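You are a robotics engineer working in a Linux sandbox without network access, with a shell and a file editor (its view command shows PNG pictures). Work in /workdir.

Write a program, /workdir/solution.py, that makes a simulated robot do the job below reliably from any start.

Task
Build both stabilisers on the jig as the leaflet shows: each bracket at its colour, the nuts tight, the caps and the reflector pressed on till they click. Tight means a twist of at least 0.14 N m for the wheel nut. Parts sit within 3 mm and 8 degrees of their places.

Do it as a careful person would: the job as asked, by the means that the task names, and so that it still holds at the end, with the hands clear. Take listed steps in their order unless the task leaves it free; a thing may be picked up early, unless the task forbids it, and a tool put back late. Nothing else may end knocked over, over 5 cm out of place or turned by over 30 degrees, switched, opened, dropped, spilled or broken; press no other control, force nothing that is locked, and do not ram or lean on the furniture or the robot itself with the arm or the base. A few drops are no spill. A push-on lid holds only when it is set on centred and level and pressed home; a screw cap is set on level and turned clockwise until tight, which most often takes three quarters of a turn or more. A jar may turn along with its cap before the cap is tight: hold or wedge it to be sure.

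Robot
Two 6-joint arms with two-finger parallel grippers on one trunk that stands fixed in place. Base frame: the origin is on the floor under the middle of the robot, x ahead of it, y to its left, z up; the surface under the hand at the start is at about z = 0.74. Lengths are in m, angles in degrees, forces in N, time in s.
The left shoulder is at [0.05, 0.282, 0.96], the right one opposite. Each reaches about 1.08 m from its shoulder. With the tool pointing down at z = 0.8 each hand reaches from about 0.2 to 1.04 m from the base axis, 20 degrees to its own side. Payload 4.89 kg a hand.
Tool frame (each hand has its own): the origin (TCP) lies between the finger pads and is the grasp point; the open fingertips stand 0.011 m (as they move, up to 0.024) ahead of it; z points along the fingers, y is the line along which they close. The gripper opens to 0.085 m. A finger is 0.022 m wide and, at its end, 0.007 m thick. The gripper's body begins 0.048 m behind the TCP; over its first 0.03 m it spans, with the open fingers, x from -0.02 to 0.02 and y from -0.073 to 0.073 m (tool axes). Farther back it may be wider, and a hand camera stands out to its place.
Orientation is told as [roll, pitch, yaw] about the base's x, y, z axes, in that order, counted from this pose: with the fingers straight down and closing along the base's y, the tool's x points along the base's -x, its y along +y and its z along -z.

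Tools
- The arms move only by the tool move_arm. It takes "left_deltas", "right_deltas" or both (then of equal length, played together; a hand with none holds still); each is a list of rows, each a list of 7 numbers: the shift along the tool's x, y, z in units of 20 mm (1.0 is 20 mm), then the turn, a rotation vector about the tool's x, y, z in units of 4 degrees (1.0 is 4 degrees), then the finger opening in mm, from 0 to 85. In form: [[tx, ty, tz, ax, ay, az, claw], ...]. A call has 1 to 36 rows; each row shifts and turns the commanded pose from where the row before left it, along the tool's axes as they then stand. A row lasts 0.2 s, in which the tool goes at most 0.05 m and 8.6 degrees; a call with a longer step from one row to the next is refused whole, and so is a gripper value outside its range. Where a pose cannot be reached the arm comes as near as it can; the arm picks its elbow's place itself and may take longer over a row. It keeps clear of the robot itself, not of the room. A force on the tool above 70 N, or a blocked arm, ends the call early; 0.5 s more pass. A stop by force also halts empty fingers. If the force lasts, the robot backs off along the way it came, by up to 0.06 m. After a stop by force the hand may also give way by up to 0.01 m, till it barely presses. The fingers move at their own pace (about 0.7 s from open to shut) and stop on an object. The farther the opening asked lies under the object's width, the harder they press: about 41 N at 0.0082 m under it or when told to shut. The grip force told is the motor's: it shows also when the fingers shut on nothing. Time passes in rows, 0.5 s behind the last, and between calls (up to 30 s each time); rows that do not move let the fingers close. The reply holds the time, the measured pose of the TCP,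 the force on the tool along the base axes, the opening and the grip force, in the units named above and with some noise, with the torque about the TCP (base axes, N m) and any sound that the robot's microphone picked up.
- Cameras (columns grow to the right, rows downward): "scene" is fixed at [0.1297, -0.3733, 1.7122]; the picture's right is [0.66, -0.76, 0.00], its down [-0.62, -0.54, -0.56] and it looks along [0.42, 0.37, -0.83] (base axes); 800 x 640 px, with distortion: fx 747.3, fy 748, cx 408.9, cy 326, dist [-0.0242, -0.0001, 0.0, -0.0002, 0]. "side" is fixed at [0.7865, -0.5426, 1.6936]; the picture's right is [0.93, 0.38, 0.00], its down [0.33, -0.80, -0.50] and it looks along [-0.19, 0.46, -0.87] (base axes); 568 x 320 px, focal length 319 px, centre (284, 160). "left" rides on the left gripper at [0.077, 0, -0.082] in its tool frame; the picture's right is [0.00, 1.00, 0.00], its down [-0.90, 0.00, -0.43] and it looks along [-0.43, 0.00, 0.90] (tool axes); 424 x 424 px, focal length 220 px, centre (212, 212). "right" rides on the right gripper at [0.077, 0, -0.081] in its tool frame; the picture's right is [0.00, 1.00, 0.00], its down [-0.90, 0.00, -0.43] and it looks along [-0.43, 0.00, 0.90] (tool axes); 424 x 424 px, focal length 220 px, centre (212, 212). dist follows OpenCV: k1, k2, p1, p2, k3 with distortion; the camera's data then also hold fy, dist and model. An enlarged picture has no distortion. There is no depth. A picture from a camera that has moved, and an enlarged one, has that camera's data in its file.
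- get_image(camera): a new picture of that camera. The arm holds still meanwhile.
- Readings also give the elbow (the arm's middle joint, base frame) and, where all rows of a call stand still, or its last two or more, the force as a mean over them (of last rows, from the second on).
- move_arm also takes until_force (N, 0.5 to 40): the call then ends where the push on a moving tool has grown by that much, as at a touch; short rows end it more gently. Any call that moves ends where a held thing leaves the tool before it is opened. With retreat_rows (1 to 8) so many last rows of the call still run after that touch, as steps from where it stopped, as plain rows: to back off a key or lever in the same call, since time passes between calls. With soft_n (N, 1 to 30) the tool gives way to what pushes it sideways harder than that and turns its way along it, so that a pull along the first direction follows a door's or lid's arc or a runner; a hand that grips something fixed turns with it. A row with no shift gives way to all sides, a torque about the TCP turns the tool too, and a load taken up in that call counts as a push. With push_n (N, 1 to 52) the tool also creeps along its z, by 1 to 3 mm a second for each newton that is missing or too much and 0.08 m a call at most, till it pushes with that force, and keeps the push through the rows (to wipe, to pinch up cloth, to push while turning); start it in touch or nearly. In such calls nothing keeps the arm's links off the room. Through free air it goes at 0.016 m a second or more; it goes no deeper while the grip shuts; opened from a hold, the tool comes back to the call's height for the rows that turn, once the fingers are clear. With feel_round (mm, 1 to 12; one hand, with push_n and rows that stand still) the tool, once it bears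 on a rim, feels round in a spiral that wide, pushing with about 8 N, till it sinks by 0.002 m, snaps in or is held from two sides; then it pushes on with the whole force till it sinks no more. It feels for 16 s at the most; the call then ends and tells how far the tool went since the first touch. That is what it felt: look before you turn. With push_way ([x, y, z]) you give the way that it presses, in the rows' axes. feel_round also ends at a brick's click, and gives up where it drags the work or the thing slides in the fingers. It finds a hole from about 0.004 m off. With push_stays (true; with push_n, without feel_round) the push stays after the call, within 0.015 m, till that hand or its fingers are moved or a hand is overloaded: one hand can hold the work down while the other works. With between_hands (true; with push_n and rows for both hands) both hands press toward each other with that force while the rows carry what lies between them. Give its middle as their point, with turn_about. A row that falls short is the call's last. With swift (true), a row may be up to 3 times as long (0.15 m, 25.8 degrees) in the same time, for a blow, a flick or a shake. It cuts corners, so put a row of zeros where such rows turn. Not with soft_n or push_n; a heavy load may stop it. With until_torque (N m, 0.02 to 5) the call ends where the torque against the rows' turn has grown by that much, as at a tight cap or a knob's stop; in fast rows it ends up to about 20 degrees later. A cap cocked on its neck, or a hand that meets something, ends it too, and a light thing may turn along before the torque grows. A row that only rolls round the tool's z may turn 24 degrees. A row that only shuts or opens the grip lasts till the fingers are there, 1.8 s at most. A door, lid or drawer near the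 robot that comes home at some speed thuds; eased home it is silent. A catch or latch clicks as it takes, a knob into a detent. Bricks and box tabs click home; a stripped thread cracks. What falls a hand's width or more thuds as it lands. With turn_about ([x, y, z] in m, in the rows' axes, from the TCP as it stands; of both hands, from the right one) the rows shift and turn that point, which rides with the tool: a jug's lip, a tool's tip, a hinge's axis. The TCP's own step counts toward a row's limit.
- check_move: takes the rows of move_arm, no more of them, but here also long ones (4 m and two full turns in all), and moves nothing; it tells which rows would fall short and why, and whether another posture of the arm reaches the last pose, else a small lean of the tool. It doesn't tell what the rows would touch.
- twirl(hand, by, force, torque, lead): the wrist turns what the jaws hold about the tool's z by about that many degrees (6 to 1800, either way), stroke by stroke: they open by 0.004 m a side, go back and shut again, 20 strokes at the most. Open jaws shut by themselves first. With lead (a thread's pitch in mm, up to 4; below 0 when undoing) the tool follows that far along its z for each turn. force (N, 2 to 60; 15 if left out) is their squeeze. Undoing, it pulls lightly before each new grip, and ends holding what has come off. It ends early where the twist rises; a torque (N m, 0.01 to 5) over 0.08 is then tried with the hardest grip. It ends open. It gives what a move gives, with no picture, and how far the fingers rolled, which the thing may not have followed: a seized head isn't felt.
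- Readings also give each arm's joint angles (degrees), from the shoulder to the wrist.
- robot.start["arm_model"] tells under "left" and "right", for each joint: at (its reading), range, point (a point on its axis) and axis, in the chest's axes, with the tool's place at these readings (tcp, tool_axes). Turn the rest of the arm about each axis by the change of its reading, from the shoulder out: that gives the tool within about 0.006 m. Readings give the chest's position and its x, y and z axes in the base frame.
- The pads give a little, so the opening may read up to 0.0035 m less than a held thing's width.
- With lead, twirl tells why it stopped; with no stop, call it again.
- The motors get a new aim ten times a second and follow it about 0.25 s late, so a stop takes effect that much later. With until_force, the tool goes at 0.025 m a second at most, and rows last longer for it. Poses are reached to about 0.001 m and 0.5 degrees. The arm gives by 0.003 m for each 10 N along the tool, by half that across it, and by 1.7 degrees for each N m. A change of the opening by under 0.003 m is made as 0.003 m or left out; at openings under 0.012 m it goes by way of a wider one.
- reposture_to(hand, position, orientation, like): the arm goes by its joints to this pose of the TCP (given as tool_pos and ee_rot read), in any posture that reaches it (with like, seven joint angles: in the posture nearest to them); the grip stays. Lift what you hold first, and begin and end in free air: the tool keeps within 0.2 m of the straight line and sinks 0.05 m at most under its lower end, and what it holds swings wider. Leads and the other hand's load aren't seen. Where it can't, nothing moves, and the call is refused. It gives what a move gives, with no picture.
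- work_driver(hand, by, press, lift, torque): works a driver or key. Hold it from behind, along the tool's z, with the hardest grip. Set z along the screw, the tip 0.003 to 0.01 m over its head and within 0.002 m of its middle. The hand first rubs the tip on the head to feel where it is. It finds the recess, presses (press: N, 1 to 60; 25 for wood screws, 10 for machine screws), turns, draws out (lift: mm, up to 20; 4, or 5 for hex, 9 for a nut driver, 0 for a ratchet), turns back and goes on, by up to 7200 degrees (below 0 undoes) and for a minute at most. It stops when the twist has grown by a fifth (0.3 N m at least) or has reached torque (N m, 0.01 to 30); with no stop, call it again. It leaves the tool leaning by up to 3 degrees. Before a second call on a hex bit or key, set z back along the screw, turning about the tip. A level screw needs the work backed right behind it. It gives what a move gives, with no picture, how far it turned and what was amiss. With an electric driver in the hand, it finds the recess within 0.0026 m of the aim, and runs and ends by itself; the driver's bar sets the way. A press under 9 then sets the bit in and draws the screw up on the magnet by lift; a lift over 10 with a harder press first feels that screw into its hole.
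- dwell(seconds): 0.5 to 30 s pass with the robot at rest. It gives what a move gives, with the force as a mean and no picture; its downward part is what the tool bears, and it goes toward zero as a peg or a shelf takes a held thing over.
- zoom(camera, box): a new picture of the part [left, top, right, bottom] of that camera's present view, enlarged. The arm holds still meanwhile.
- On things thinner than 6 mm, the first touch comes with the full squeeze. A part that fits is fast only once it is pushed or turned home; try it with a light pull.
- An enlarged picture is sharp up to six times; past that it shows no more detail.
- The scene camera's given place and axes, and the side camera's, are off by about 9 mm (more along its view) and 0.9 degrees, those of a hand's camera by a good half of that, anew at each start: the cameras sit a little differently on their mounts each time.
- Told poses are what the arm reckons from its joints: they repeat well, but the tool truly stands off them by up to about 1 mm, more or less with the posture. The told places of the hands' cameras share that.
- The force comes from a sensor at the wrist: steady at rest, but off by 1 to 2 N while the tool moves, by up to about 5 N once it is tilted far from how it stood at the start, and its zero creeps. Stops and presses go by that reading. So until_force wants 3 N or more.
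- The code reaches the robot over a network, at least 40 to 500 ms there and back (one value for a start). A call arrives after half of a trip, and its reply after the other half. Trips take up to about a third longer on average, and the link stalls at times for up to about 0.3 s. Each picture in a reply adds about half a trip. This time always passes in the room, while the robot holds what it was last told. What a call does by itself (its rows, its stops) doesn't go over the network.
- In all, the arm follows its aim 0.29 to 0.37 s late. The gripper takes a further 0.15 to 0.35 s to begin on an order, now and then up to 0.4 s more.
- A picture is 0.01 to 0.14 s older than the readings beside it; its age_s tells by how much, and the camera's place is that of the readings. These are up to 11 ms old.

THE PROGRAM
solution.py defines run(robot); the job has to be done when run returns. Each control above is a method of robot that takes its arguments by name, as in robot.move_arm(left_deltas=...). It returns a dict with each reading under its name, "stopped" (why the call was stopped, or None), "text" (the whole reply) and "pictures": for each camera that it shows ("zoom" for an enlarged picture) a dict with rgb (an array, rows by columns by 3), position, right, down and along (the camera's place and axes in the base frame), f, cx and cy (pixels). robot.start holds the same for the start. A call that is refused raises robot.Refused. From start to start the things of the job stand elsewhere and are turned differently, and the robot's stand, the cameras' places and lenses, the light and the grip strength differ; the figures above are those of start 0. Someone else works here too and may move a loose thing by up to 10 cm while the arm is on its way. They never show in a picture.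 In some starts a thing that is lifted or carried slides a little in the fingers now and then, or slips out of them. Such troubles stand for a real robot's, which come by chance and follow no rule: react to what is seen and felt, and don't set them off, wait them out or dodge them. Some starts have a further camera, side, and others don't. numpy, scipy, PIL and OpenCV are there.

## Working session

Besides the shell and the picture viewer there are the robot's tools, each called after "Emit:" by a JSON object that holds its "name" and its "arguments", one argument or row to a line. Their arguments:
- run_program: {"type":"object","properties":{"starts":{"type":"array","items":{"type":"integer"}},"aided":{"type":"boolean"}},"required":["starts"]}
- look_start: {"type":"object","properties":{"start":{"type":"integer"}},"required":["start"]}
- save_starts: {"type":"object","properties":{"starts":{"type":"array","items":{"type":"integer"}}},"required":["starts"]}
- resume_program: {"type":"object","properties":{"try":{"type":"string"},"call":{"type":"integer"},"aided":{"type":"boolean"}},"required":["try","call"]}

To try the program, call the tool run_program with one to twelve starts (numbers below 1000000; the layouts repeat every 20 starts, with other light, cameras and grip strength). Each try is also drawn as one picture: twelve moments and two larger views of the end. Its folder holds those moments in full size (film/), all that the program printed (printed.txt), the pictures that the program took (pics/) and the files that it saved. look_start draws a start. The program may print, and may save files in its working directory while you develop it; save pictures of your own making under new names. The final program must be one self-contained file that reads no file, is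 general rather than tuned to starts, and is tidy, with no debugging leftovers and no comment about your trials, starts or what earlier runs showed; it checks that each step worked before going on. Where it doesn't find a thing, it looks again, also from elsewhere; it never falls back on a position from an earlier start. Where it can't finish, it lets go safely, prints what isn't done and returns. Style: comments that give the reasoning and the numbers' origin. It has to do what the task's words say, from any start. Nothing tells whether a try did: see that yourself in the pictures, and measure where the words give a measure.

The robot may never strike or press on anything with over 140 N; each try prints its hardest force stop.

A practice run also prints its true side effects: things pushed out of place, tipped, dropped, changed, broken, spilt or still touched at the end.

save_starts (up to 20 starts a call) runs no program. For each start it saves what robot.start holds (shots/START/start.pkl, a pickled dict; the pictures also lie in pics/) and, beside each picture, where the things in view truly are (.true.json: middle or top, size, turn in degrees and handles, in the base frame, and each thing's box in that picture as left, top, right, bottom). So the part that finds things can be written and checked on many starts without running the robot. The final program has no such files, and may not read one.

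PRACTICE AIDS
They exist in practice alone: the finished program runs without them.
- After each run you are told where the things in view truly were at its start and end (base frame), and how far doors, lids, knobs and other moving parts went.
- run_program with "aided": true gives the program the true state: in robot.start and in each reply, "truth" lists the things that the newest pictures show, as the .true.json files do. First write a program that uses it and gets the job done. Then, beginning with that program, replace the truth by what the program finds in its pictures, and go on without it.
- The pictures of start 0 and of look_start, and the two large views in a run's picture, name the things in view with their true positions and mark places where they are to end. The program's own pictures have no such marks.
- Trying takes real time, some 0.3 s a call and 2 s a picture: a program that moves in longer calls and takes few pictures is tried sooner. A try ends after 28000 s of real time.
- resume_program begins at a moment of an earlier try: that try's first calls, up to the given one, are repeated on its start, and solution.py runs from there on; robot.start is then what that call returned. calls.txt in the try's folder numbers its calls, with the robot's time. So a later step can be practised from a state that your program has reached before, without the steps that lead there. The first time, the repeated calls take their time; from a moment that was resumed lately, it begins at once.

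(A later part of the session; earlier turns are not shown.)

```bash
cd /workdir && cat src/h_hands.py src/i_look.py
```

```text
# ------------------------------------------------------------------------------------ moving about and handling

class Bench:
    """What stands where."""

    def __init__(self):
        self.table, self.jig, self.fixed, self.clutter = None, None, [], []
        self.loose, self.lost, self.built = [], [], {1: [], -1: []}

    def bodies(self, *but):
        everything = [self.jig, *self.fixed, *self.clutter, *self.loose, *self.built[1], *self.built[-1]]
        return [body for body in everything if body and body not in but]

    def around(self, body, reach=150):
        """The things near one whose shapes are known."""
        return [b for b in self.bodies(body, *self.clutter)
                if np.linalg.norm(b.middle - body.middle) < b.shape.radius + body.shape.radius + reach]

    def lose(self, part, why):
        """The Trouble to raise when a part has to be looked for again."""
        for group in (self.loose, *self.built.values()):
            group[:] = [body for body in group if body is not part]
        self.lost.append(part)
        return Trouble(f"the {part.kind} {why}")


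SURE = 0.35  # agreement of edges from which a fit counts as the thing; bare wood gives about 0.1


def change(a, b):
    """How far two poses of a body differ: mm, with three degrees counting as one."""
    return np.linalg.norm(a.middle - b.middle) + np.linalg.norm(rotvec(a.T[:3, :3].T @ b.T[:3, :3])) / 3


class Hands:
    """The two arms over the bench.  One works while the other waits near its shoulder."""

    def __init__(self, robot):
        self.robot, self.bench, self.failed = robot, Bench(), []
        self.arms = {1: Arm(robot, "left"), -1: Arm(robot, "right")}

    def gap(self, arm, T, enough):
        points = np.vstack([hand_points(arm, T, arm.claw)[::-3], arm.links(T), *map(body_points, arm.load(T))])
        return clearance(points, self.bench.bodies(), enough)

    def travel(self, arm, T, claw=None):
        """Go to a pose in free air by the first route that is clear: straight, or ever higher and nearer."""
        need = min(12.0, self.gap(arm, arm.aim, 14) - 1, self.gap(arm, T, 14) - 1)
        routes = []
        for height, back in ((0, 0), (80, 0), (115, 0), (150, 0), (190, 0), (230, 0), (230, 120), (300, 200)):
            stops = [shifted(P, max(TABLE + height - P[2, 3], 0) * Z) for P in (arm.aim, T)]
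            stops = [arm.aim, *(arm.drawn_in(shifted(P, back * way(heading(arm.shoulder - P[:3, 3])))) for P in stops), T]
            legs = [(A, B) for A, B in zip(stops, stops[1:]) if not np.allclose(A, B)] if height else [(arm.aim, T)]
            least = need
            for P in (P for A, B in legs for P in arm.between(A, B, 14)):
                least = min(least, self.gap(arm, P, need) if arm.posture(P)[0] > -3 else -99)
                if least < min(need, 0) - 5:
                    break
            routes.append((least, legs))
            if least >= need:
                break
        least, legs = max(routes, key=lambda route: route[0])
        if least < min(need, 0) - 2:
            raise Trouble("no clear way for the arm")
        # The arm lags a third of a second; a row of rest at each corner keeps it from cutting across.
        if arm.play([P for A, B in legs for P in (*arm.between(A, B), B)][:-1], claw):
            raise Trouble(f"the arm was stopped: {arm.reply['stopped']}")
        if np.linalg.norm(arm.T[:3, 3] - T[:3, 3]) > 20:
            raise Trouble("the arm fell short of its goal")

    def park(self, arm):
        home = tool_pose(arm.shoulder + vec(300, 330 * arm.side, 90))
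        if np.linalg.norm(arm.T[:3, 3] - home[:3, 3]) > 20:
            self.travel(arm, home)

    def call_on(self, arm):
        self.park(self.arms[-arm.side])

    def viewpoints(self, arm, body, focus, yaw):
        """Two tool poses from which the camera sees most of a body near the focus points, from well apart."""
        centre, screens, options = focus.mean(axis=0), self.bench.around(body), []
        size = np.linalg.norm(focus - centre, axis=1).max()
        for turn, x, y in itertools.product((0, 50, -50, 100, -100), (0, 70), (-55, 55)):
            for height in (85, 125, 185):
                R = tool_pose(centre, yaw + turn)[:3, :3]
                T = arm.drawn_in(pose(centre - R @ (x, y, height + 0.7 * size), R))
                if arm.reaches(T) and self.gap(arm, T, 15) >= 15:
                    view = arm.preview(T)
                    points = apply(body.T, visible_edges(body, view, screens)[:, :3])
                    shown = np.sum(np.linalg.norm(points - centre, axis=1) < size + 5)
                    options.append((shown * np.sqrt(view.scale(centre)) * (1 - abs(turn) / 500), T, view.eye - centre))
                    break
        if len(options) < 2:
            raise Trouble(f"no view of the {body.kind}")
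        pair = max(itertools.combinations(options, 2), key=lambda p: p[0][0] * p[1][0] * min(angle(p[0][2], p[1][2]), 28))
        return sorted((T for _, T, _ in pair), key=lambda T: len(arm.between(arm.aim, T)))

    def look_at(self, arm, body, focus=None, yaw=None, margin=10.0):
        """Two close pictures of a body, or of some points on it."""
        focus = body.outline() if focus is None else focus
        yaw = arm.bearing(focus[0]) if yaw is None else yaw
        views = []
        for T in self.viewpoints(arm, body, focus, yaw):
            self.travel(arm, T)
            views.append(arm.picture(focus, margin))
        return views

    def measure(self, body, views, spread, reach=3.0):
        """Fit a body to pictures, more widely if need be, and keep the new pose if they bear it out."""
        guesses = [body.at(body.T @ flat_pose(0, 0, 0, turn)) for turn in HEX_TURNS.get(body.kind, [0]) if not turn or spread[5] > 1]
        best, screens = Body(body.kind, body.T), self.bench.around(body)
        for wider, guess in itertools.product((1, 2.5), guesses):
            if wider == 1 or best.score < 0.55:
                fit = refine(guess, views, wider * vec(*spread), screens, wider * reach)
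                best = fit if fit.score > best.score + 0.02 * wider ** 2 else best
        if body.kind == "bolt":  # the pocket allows 4 degrees, and a fit of the whole bolt is led by its shank
            head = refine(Body("bolt head", best.T), views, (1, 1, 0.5, 0, 0, 10), screens, 1.5, best.T[:3, :3])
            best.T = pose(best.T[:3, 3], head.T[:3, :3])
        body.T, body.score = best.T if best.score >= SURE else body.T, best.score
        return best.score >= SURE

    def measure_in_hand(self, arm):
        """See how the held part sits, and return by how much that has changed.

        One picture says little of depth, so a part is taken to sit still, or else to have slid or swung
        a little between the pads, and only then to be anywhere."""
        def picture(margin):
            view = arm.picture(arm.load(arm.T)[0].outline(), margin)
            view.screens = [arm.fingers(arm.T)]
            return [view]

        views, held, axes = picture(8), arm.load(arm.T)[0], arm.T[:3, :3]
        best = refine(held, views, (0.8, 1, 0.5, 0.5, 1, 0.5), reach=2.0, axes=axes)
        if change(held, best) > 1.0:
            slid = refine(best, views, (0.8, 0.7, 2.5, 1, 5, 3), reach=2.0, axes=axes, prior=held.T)
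            best = slid if slid.score > best.score - 0.03 else best
        if best.score < max(0.45, 0.8 * arm.part.score):
            views, pivot = picture(10 + 0.5 * held.shape.radius), apply(arm.T, (fingertip(arm.width) - 8) * Z)
            guesses = [held.at(shifted(turned(held.T, rot(axes[:, 1], swing), pivot), axes @ (x, 0, z)))
                       for swing in range(-60, 61, 6) for x in (0, -3, 3, -6, 6) for z in (0, -3, 3, 6, 10)]
            for guess in sorted(guesses, key=lambda body: -agreement(body, views, slack=1.2))[:10]:
                fit = refine(guess, views, (2, 0.7, 2.5, 8 if held.kind == "washer" else 1.5, 6, 5), reach=3.0, axes=axes)
                best = fit if fit.score > best.score + 0.04 else best
        if best.score < SURE:
            raise Trouble(f"can't make out the {held.kind} in the fingers")
        arm.in_hand, arm.part.score = inv(arm.T) @ best.T, best.score
        return change(held, best)

    def grasp(self, part, plan):
        arm, hold, above = plan.arm, plan.hold, hover(part, plan.hold)
        self.failed.append(hold.T)
        self.travel(arm, above, claw=plan.opening)
        # A last look, as someone may have moved the part meanwhile.
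        view = arm.picture(part.outline(), 8)
        again = refine(part, [view], (1.5, 1.5, 0.3, 0.5, 0.5, 1), self.bench.around(part))
        hidden = len(visible_edges(part, view, self.bench.around(part))) < 25
        if not hidden and (again.score < 0.5 * part.score or np.linalg.norm(again.middle - part.middle) > 3):
            raise self.bench.lose(part, "is no longer where it was")
        # A washer that lies flat offers so little rim that the fingertips have to slide on what it lies on.
        flat = part.kind == "washer" and clearance(hand_points(arm, shifted(hold.T, -2 * Z), hold.width), self.bench.bodies(part), 0) < 0
        legs = [(hold.T[:3, 3] - above[:3, 3] + 4 * hold.up, 5), (-(8 if flat else 4) * hold.up, 1.3)]
        if arm.feel(legs) and (arm.T[:3, 3] - hold.T[:3, 3]) @ hold.up > 2.5:
            arm.move(above, 10)
            raise self.bench.lose(part, "or something beside it was in the fingers' way")
        # 5 mm under the width presses with some 25 N, 9 mm with the full 41 N.
        arm.grip(hold.width - (5 if part.kind == "reflector" else 9))
        if abs(arm.opening - hold.width) > 2.5:
            arm.grip(plan.opening)
            arm.move(above, 10)
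            raise self.bench.lose(part, "didn't come between the fingers")
        self.bench.loose.remove(part)
        arm.part, arm.in_hand, arm.width = plan.part.at(plan.part.T), inv(arm.T) @ plan.part.T, hold.width
        arm.in_hand[1, 3] = (inv(hold.T) @ plan.part.T)[1, 3]  # the fingers have centred it
        arm.gripped = arm.in_hand

    def lift(self, arm):
        if arm.feel([(10 * Z, 3), (25 * Z, 5)], force=15):
            part = self.let_go(arm, self.bench.lost)
            raise Trouble(f"the {part.kind} is caught")
        self.failed.pop()
        self.measure_in_hand(arm)

    def let_go(self, arm, group):
        """Open the fingers and draw them off upwards.  The part joins a list of the bench."""
        body, arm.part = arm.load(arm.T)[0], None
        group.append(body)
        arm.grip(arm.width + RELEASE)
        tips, up = apply(arm.T, fingertip(arm.width) * Z), way_up(arm.T)
        near = np.vstack([b.outline() for b in (body, *self.bench.around(body))])
        rise = near[apart(near, tips) < 30, 2].max(initial=tips[2]) - tips[2]
        arm.feel([(up * np.clip(rise + 8, 15, 75), 5)], force=12)
        return body


# ------------------------------------------------------------------------------------ looking for things

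# What there is to find, in the order of the search: each find explains what it hides of the later ones.
STOCK = {"jig": 1, "wheel": 2, "leaflet": 2, "board": 2, "green bracket": 1, "red bracket": 1, "stand": 2, "cap": 2,
         "reflector": 1, "bush": 2, "bolt": 2, "washer": 4, "nut": 2, "spacer": 2}
LOOKOUT = TABLE + 310  # the fingers then pass 35 mm over a leaflet
# Rows of panoramas as x and the tool's forward lean, with the distances to the arm's side.  The first
# sweep covers all within easy reach; the others look from in between and from further out.
SWEEPS = [([(720, 15), (490, 0)], (500, 300, 100)), ([(780, 25), (610, 0), (390, -5)], (600, 400, 200, 0)),
          ([(680, -12), (520, 25)], (450, 250, 50))]


class Lookout(Hands):
    def sweep(self, rows, columns):
        views = []
        for side, arm in self.arms.items():
            self.call_on(arm)
            for number, (x, lean) in enumerate(rows):
                for y in columns[::-1 if number % 2 else 1]:
                    T = arm.drawn_in(tool_pose((x, side * y, LOOKOUT), 0, rot(Y, -lean) @ -Z))
                    if self.gap(arm, T, 25) >= 25:
                        self.travel(arm, T, claw=85)
                        views.append(arm.panorama())
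        return views

    def get_ready(self):
        """Calibrate both cameras on a first sweep, and return its pictures."""
        arms = list(self.arms.values())
        for arm in arms:
            arm.move(shifted(arm.aim, max(LOOKOUT - arm.aim[2, 3], 0) * Z), claw=85)
        pads = [arm.find_pads() for arm in arms]
        views = self.sweep(*SWEEPS[0])
        for arm in arms:
            arm.wood = commonest_tint([view for view in views if view.arm is arm])
        calibrate(arms, pads, views)
        return views

    def take_stock(self, views):
        """Put all that the pictures show on the bench.  Returns the kinds that are short."""
        bench, short = self.bench, []
        settled = [bench.jig, *bench.built[1], *bench.built[-1]] if bench.built[1] else []
        search = Search(views, (150, -1000), (1400, 1000), settled)
        bench.table = search.table()
        search.confine(*bench.table)
        for kind, count in STOCK.items():
            count -= sum(body.kind == kind for body in settled)
            if count and len(search.find(kind, count)) < count and kind not in ("stand", "board"):
                short.append(kind)
        found = [body for body in search.known if body not in settled]
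        bench.jig = next((body for body in search.known if body.kind == "jig"), None)
        bench.fixed = [body for body in found if body.kind in FIXTURES and body is not bench.jig]
        bench.loose, bench.lost = [body for body in found if body.kind not in FIXTURES], []
        wall = Body("wall", pose((bench.table[1][0], 0, TABLE)), Shape([Box((0, 100), (-1500, 1500), (0, 1500))]))
        bench.clutter = [wall, *search.clutter()]
        return short

    def survey(self):
        """Find everything, looking again from elsewhere while something is missing."""
        views = []
        for rows, columns in SWEEPS:
            views += self.get_ready() if self.arms[1].wood is None else self.sweep(rows, columns)
            if not self.take_stock(views):
                return

    def find_again(self):
        """Look for a lost part around where it was last, and failing that everywhere."""
        part = self.bench.lost[-1]
        centre, views = vec(*part.middle[:2], TABLE + 20), []
        arm = min(self.arms.values(), key=lambda arm: apart(arm.shoulder, centre) + 100 * (apart(arm.T[:3, 3], centre) > 200))
        self.call_on(arm)
        area = centre + circle(135, 0)[:, :3]  # someone may have moved it by 100 mm
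        for direction in (60, 120, 180, 240, 300):
            place = centre + 110 * way(direction) + (LOOKOUT - centre[2]) * Z
            T = arm.drawn_in(tool_pose(place, 0, unit(centre - place)))
            if self.gap(arm, T, 25) >= 25:
                self.travel(arm, T, claw=85)
                views.append(arm.picture(area))
        found = views and Search(views, area.min(axis=0), area.max(axis=0), self.bench.around(part, 400)).find(part.kind, 1)
        if found:
            self.bench.lost.pop()
            self.bench.loose += found
        else:
            self.survey()
```

```bash
cd /workdir && cat src/j_job.py
```

```text
# ------------------------------------------------------------------------------------ the job

# The leaflet's steps 2 to 11 (step 1 shows the jig), each first on the left side (1), then on the right,
# with the height over the table at which the part comes to rest.
Step = namedtuple("Step", "kind side height")
STEPS = [Step(kind.replace("bracket", f"{colour} bracket"), side, height)
         for kind, height in [("bolt", POCKET_FLOOR), ("bracket", BLOCK_TOP), ("spacer", 59), ("washer", 71), ("bush", 73),
                              ("wheel", 73), ("washer", 104), ("nut", 106), ("cap", 95)]
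         for side, colour in [(1, "green"), (-1, "red")]] + [Step("reflector", -1, BLOCK_TOP + PLATE - STEP_DOWN)]
BOLT_TIP = POCKET_FLOOR + BOLT_LENGTH
TIGHT = 0.28  # N m: twice what the task asks, as the wrist reads twist to some 0.03 only
# Where to try a part that catches: along the tool's x, where the camera is least sure, and y, and a turn for the bolt's head.
PECKS = [(0, 0, 0), (1.2, 0, 0), (-1.2, 0, 0), (0, 0, 6), (0, 0, -6), (0, 1.2, 0), (0, -1.2, 0), (2.4, 0, 0), (-2.4, 0, 0)]


def rise_for(step):
    """How far over its seat a part is clear of everything."""
    return {"bolt": 12, "reflector": 13}.get(step.kind, BOLT_TIP + 5 - step.height)


def mouth_for(step):
    """How far over its seat a part meets the close fit: pocket, hole, bush, boss, or else the bolt's tip."""
    return {"bolt": BLOCK_TOP - POCKET_FLOOR, "reflector": 7, "wheel": 31, "cap": 8}.get(step.kind, BOLT_TIP - step.height)


def slack_for(step):
    """How far over its seat a part may stop and yet be let go.

    A nut meets the thread 3 to 4 mm down the bolt.  A ring that binds half way, as the hand pulls it
    a little to one side, slides home once it is free, whereas pushing on would wedge it."""
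    if step.kind in ("spacer", "washer", "bush"):
        return mouth_for(step) - 7
    return {"bolt": 2.5, "nut": 10.8, "reflector": 4.5, "wheel": 29}.get(step.kind, 4.0)


def centred_nut(in_hand, slack):
    """The wrist can only turn a nut that lies on the tool's axis."""
    return angle(in_hand[:3, 2], -Z) < 3 * slack and abs(in_hand[0, 3]) < slack


class Job(Lookout):
    def to_do(self):
        return [step for i, step in enumerate(STEPS) if i // 2 >= len(self.bench.built[step.side])]

    def built(self, side, kind):
        return next(body for body in reversed(self.bench.built[side]) if kind in body.kind)

    def nominal_seat(self, step):
        return self.bench.jig.T @ flat_pose(REFLECTOR_X * (step.kind == "reflector"), step.side * STATION_Y, step.height)

    def seat(self, step):
        """Where a part belongs, going by the part that takes it."""
        T = self.nominal_seat(step)
        if step.kind == "bolt":
            return T
        if step.kind == "reflector":
            return self.built(step.side, "bracket").T @ flat_pose(REFLECTOR_X, 0, PLATE - STEP_DOWN)
        kind, top = {"cap": ("wheel", 30), "wheel": ("bush", 31)}.get(step.kind, ("bolt", BOLT_LENGTH))
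        below = next(s.height for s in STEPS if s.kind == kind)
        return pose(apply(self.built(step.side, kind).T, top * Z) + (step.height - below - top) * Z, T[:3, :3])

    def measure_seat(self, arm, step, yaw):
        """Measure what takes the part, with the same arm and nearly the same posture as will set it on."""
        jig = self.bench.jig
        if step.kind == "bolt":
            body, focus = jig, apply(jig.T, circle(30, BLOCK_TOP, (-8, step.side * STATION_Y))[:, :3])
        elif step.kind == "reflector":
            body = self.built(step.side, "bracket")
            focus = apply(body.T, circle(24, PLATE - STEP_DOWN, (REFLECTOR_X - 8, 0))[:, :3])
        elif step.kind == "cap":
            body = self.built(step.side, "wheel")
            focus = body.outline()
        else:
            body = self.built(step.side, "bush" if step.kind == "wheel" else "bolt")
            focus = body.outline()[body.outline()[:, 2] > TABLE + step.height]
        views = self.look_at(arm, body, focus, yaw, margin=8)
        if not self.measure(body, views, (1.5, 1.5, 1, 0.1, 0.1, 0.3) if body is jig else (1.5, 1.5, 1, 1, 1, 0.5), reach=2.5):
            if body is not jig:  # something may have knocked it: see to the topmost part
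                top = self.bench.built[step.side][-1]
                if not self.measure(top, self.look_at(arm, top), (2, 2, 2, 3, 3, 3)):
                    raise self.bench.lose(top, "has come off its seat")
            raise Trouble(f"can't make out the {body.kind} under the next part")

    # Putting parts aside

    def bare_spots(self, part):
        """Places on the table with room around them for a part, the handiest first."""
        (low, high), jig = self.bench.table, self.bench.jig
        grid = np.array([(x, y, TABLE + 5) for x in np.arange(low[0] + 60, high[0], 20) for y in np.arange(low[1] + 100, high[1] - 100, 20)])
        grid = grid[apart(grid, jig.middle) < 450]
        things = self.bench.bodies(part) + [Body(step.kind, self.nominal_seat(step)) for step in STEPS if step.kind == "wheel"]
        room = np.min([body.distance(grid + height * Z) for body in things for height in (0, 40, 75)], axis=0) - part.shape.radius
        stretch = sum(ramp(apart(grid, arm.shoulder), 780, 900) for arm in self.arms.values()) + ramp(abs(grid[:, 1]), 230, CROSSING)
        cost = 4 * ramp(room, 70, 20) + (apart(grid, part.middle) + apart(grid, jig.middle)) / 300 + 2 * stretch
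        spots = []
        for spot in grid[room > 20][np.argsort(cost[room > 20])]:
            if len(spots) < 3 and all(apart(spot, other) > 70 for other in spots):
                spots.append(spot)
        return spots

    def plan_aside(self, part, arms):
        spots, others = self.bare_spots(part), self.bench.bodies(part)

        def wish(in_hand):
            return toppling(max(angle(in_hand[:3, 2], -Z) - 55, 0))

        def onward(arm, in_hand, width):
            rests = (plan_rest(arm, part.kind, in_hand, width, spot, others) for spot in spots)
            return next((rest[0] - wish(in_hand) for rest in rests if rest), None)

        return plan_pick(part, arms, others, self.failed, wish, onward)

    def set_down(self, arm):
        """Stand the held part on a bare spot.  It may tip as it is let go, so it is then looked for."""
        rests = (plan_rest(arm, arm.part.kind, arm.in_hand, arm.width, spot, self.bench.bodies()) for spot in self.bare_spots(arm.load(arm.T)[0]))
        rest = next((rest[1] for rest in rests if rest), None)
        if rest is None:
            raise Trouble(f"no room to set the {arm.part.kind} down")
        self.travel(arm, shifted(rest, 30 * Z))
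        arm.feel([(-26 * Z, 4), (-8 * Z, 1.2), (-40 * Z, 2.5)], force=4)
        self.let_go(arm, self.bench.lost)

    def in_the_way(self, step, part):
        """Another loose part that lies where this one goes, or that the fingers couldn't get at once it is there."""
        placed = Body(step.kind, self.nominal_seat(step)).outline()
        return next((other for other in self.bench.loose
                     if other is not part and apart(other.outline()[:, None], placed).min() < 16), None)

    def put_aside(self, part):
        """Take a part to a bare spot, or else first its nearest loose neighbour."""
        neighbours = sorted(self.bench.loose, key=lambda other: other.distance(part.outline()).min() - 99 * (other is part))
        for other in neighbours[:3]:
            plan = self.plan_aside(other, dict.fromkeys(self.arms.values(), 0.0))
            if plan and other.distance(part.outline()).min() < 60:
                self.take(other, plan, self.plan_aside)
                self.lift(plan.arm)
                return self.set_down(plan.arm)
        raise self.bench.lose(part, "can't be got at")

    # Mounting

    def plan_mount(self, step, part, arms, ignoring=()):
        seat, others = self.seat(step), self.bench.bodies(part, *ignoring)

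        def wish(in_hand):
            lean = angle(in_hand[:3, 2], -Z)
            return lean / 12 if (centred_nut(in_hand, 1) if step.kind == "nut" else lean < 35) else None

        def onward(arm, in_hand, width):
            placed = plan_place(arm, part.kind, in_hand, width, seat, rise_for(step), others, drop=1.5)
            return placed and placed[0]

        return plan_pick(part, arms, others, self.failed, wish, onward)

    def take(self, part, plan, planner):
        """Look closely at a part, plan again with what that shows, and grip it."""
        self.call_on(plan.arm)
        views = self.look_at(plan.arm, part, yaw=heading(plan.hold.T[:3, 1]) - 90)
        if not self.measure(part, views, (3, 3, 2, 4, 4, 6), reach=4.0):
            raise self.bench.lose(part, "is no longer where it was")
        part.T = shifted(part.T, max(TABLE - apply(part.T, part.shape.skin)[:, 2].min(), 0) * Z)  # it can't lie in the table
        plan = planner(part, {plan.arm: 0.0})
        if not plan:
            raise Trouble(f"no way to take the {part.kind} as it lies")
        self.grasp(part, plan)

    def sits(self, part, step, slack=2.5):
        """Whether a part is on its seat, or up to `slack` over it."""
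        off = inv(self.seat(step)) @ (turned_over(part) if part.kind in REVERSIBLE and part.axis[2] < 0 else part).T
        askew = abs(heading(off[:3, 0])) if "bracket" in part.kind else 0
        return apart(off[:3, 3], 0 * Z) < 2.5 and -2.5 < off[2, 3] < slack and max(angle(off[:3, 2], Z), 2 * askew) < 7

    def advance(self, step):
        """Mount the handiest part for a step, or else do what has to come first."""
        arms, seat = {arm: 0.0 if arm.side == step.side else 0.6 for arm in self.arms.values()}, self.seat(step)[:3, 3]
        parts = sorted((p for p in self.bench.loose if p.kind == step.kind), key=lambda p: apart(p.middle, seat))
        if not parts:
            self.survey()
            raise Trouble(f"a {step.kind} was missing")
        if step.kind != "nut" and self.sits(parts[0], step):  # it has slid home by itself
            self.bench.loose.remove(parts[0])
            self.bench.built[step.side].append(parts[0])
            self.call_on(self.arms[step.side])
            self.arms[step.side].heard = ""
            return self.finish(self.arms[step.side], step, parts[0])
        plans = [(plan.cost - step.side * part.middle[1] / 200, part, plan) for part in parts for plan in [self.plan_mount(step, part, arms)] if plan]
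        _, part, plan = min(plans, key=lambda option: option[0], default=(0, parts[0], None))
        blocker = self.in_the_way(step, part)
        if not plan and not blocker:
            # Either a neighbour crowds the fingers, or the part has to be stood up or brought within reach.
            crowded = self.plan_mount(step, part, arms, ignoring=self.bench.loose)
            rest = [other for other in self.bench.loose if other is not part]
            blocker = min(rest, key=lambda other: other.distance(np.vstack([part.outline(), seat])).min()) if crowded else part
        if blocker:
            return self.put_aside(blocker)
        arm, threaded = plan.arm, step.kind == "nut" and self.sits(part, step, slack_for(step))
        self.call_on(arm)
        seated = self.tool_at_seat(step, arm, inv(plan.hold.T) @ plan.part.T, plan.hold.width, part)
        self.measure_seat(arm, step, heading(seated[:3, 1]) - 90)
        self.take(part, plan, functools.partial(self.plan_mount, step))
        if not threaded:
            self.lift(arm)
            self.put_on(arm, step)
        if step.kind == "nut":
            self.screw_on(arm)
        seat = self.seat(step)
        part = self.let_go(arm, self.bench.built[step.side])
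        part.T = pose(seat[:3, 3], aligning(part.axis, Z) @ part.T[:3, :3])
        self.finish(arm, step, part)

    def tool_at_seat(self, step, arm, in_hand, width, *but):
        placed = plan_place(arm, step.kind, in_hand, width, self.seat(step), rise_for(step), self.bench.bodies(*but), drop=3.7)
        if not placed or step.kind == "nut" and not centred_nut(in_hand, 2.5):
            raise Trouble(f"the {step.kind} sits too askew in the fingers")
        return placed[1]

    def lower(self, arm, step, seated):
        """Lower the held part by feel from just over its seat's mouth.  Returns how far over the seat it stopped."""
        mouth = mouth_for(step)
        if not arm.move(shifted(seated, (mouth + 3) * Z), 3, until_force=5):
            arm.settle(shifted(seated, (mouth + 3) * Z))
            arm.feel([(-7 * Z, 1.2), (-max(mouth - 7, 0) * Z, 4), (-5.5 * Z, 1)])
        return arm.T[2, 3] - seated[2, 3]

    def put_on(self, arm, step):
        """Bring the held part over its seat and set it on, trying a little to each side if it catches."""
        def aim():
            # One picture fixes a large part, but leaves the depth of a small one open once it has slid.
            if arm.part.shape.radius < 50 and change(arm.part.at(arm.gripped), arm.part.at(arm.in_hand)) > 3.5:
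                raise Trouble(f"the {step.kind} has slid in the fingers")
            return self.tool_at_seat(step, arm, arm.in_hand, arm.width)

        for _ in range(2):
            for _ in range(3):
                self.travel(arm, arm.drawn_in(shifted(aim(), (rise_for(step) + 7) * Z)))
                if self.measure_in_hand(arm) < 1.5:
                    break
            seated = aim()
            arm.move(shifted(seated, rise_for(step) * Z), 4)
            arm.heard = ""
            for x, y, turn in (peck for peck in PECKS if step.kind == "bolt" or not peck[2]):
                tried = turned(seated, rot(Z, turn), self.seat(step)[:3, 3])
                short = self.lower(arm, step, shifted(tried, rot(Z, heading(seated[:3, 1]) - 90) @ (x, y, 0)))
                if short < slack_for(step):
                    return
                if abs(short - mouth_for(step)) > 4:  # it caught elsewhere
                    break
                arm.feel([((mouth_for(step) + 3.5 - short) * Z, 2)], force=15)
            arm.feel([((seated[2, 3] + rise_for(step) + 5 - arm.T[2, 3]) * Z, 5)], force=15)
        raise Trouble(f"the {step.kind} won't go on")

    def screw_on(self, arm):
        """Run the nut down the M10 thread: six turns, of which a call makes about three."""
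        for _ in range(5):
            arm.twirl(by=1440, force=15, lead=1.5, torque=TIGHT)
            if arm.reply["stopped"]:
                break
        if "twist" not in (arm.reply["stopped"] or ""):
            self.let_go(arm, self.bench.lost)
            raise Trouble("the nut didn't come tight")

    def press_home(self, arm, part):
        """Press with the shut fingertips till it clicks.  Fingers that still gripped it might pull it off again."""
        top = apply(part.T, part.shape.skin[:, 2].max() * Z)
        yaws = [heading(arm.T[:3, 1]) - 90 + turn for turn in (0, 30, -30, 60, -60, 90, -90)]
        poses = [tool_pose(top + fingertip(0) * Z, yaw, rot(way(arm.bearing(top) + 90), -lean) @ -Z) for lean in (0, 6, 12) for yaw in yaws]
        for T in poses:
            if arm.reaches(T) and crowding(hand_points(arm, T, 0), Z, self.bench.bodies(part)) is not None:
                self.travel(arm, arm.drawn_in(shifted(T, 30 * Z)))
                arm.grip(0)
                arm.move(shifted(T, 12 * Z), 10)
                if arm.feel([(-7 * Z, 3), (-9 * Z, 1.2)]):
                    for force in (20, 32, 42, 51):  # push fits take up to 45 N
                        if not arm.clicked():
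                            arm.play([arm.aim] * 8, push_n=force, push_way=[*map(float, -arm.aim[2, :3])])
                arm.move(shifted(T, 20 * Z), 8)
                break
        if not arm.clicked():
            raise self.bench.lose(part, "didn't click")

    def finish(self, arm, step, part):
        if step.kind in ("cap", "reflector"):
            self.press_home(arm, part)
        views = self.look_at(arm, part, yaw=heading(arm.T[:3, 1]) - 90)
        if not (self.measure(part, views, (1.5, 1.5, 2, 2, 2, 3)) and self.sits(part, step)):
            raise self.bench.lose(part, "isn't on its seat")

    def next_move(self):
        holder = next((arm for arm in self.arms.values() if arm.part), None)
        if holder and holder.dropped():
            self.let_go(holder, self.bench.lost)
        elif holder:
            self.set_down(holder)
        elif not self.bench.jig:
            self.survey()
        elif self.bench.lost:
            self.find_again()
        else:
            self.advance(self.to_do()[0])

    def work(self):
        """Make move after move, until all is built or too many in a row have brought nothing."""
        fewest, idle = len(STEPS), 0
        while self.to_do() and idle < 30:
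            try:
                self.next_move()
            except Trouble as trouble:
                print(f"Setback: {trouble}.")
            fewest, idle = min(fewest, len(self.to_do())), 0 if len(self.to_do()) < fewest else idle + 1

    def withdraw(self):
        for arm in sorted(self.arms.values(), key=lambda arm: -arm.T[0, 3]):
            try:
                if arm.part:
                    self.set_down(arm)
                self.park(arm)
            except Trouble as trouble:
                print(f"The {arm.name} hand stays where it is: {trouble}.")


def run(robot):
    job = Job(robot)
    job.work()
    job.withdraw()
    left = [f"{'left' if step.side > 0 else 'right'} {step.kind}" for step in job.to_do()]
    print(f"Not done: {', '.join(left)}." if left else "Both stabilisers are built.")
```

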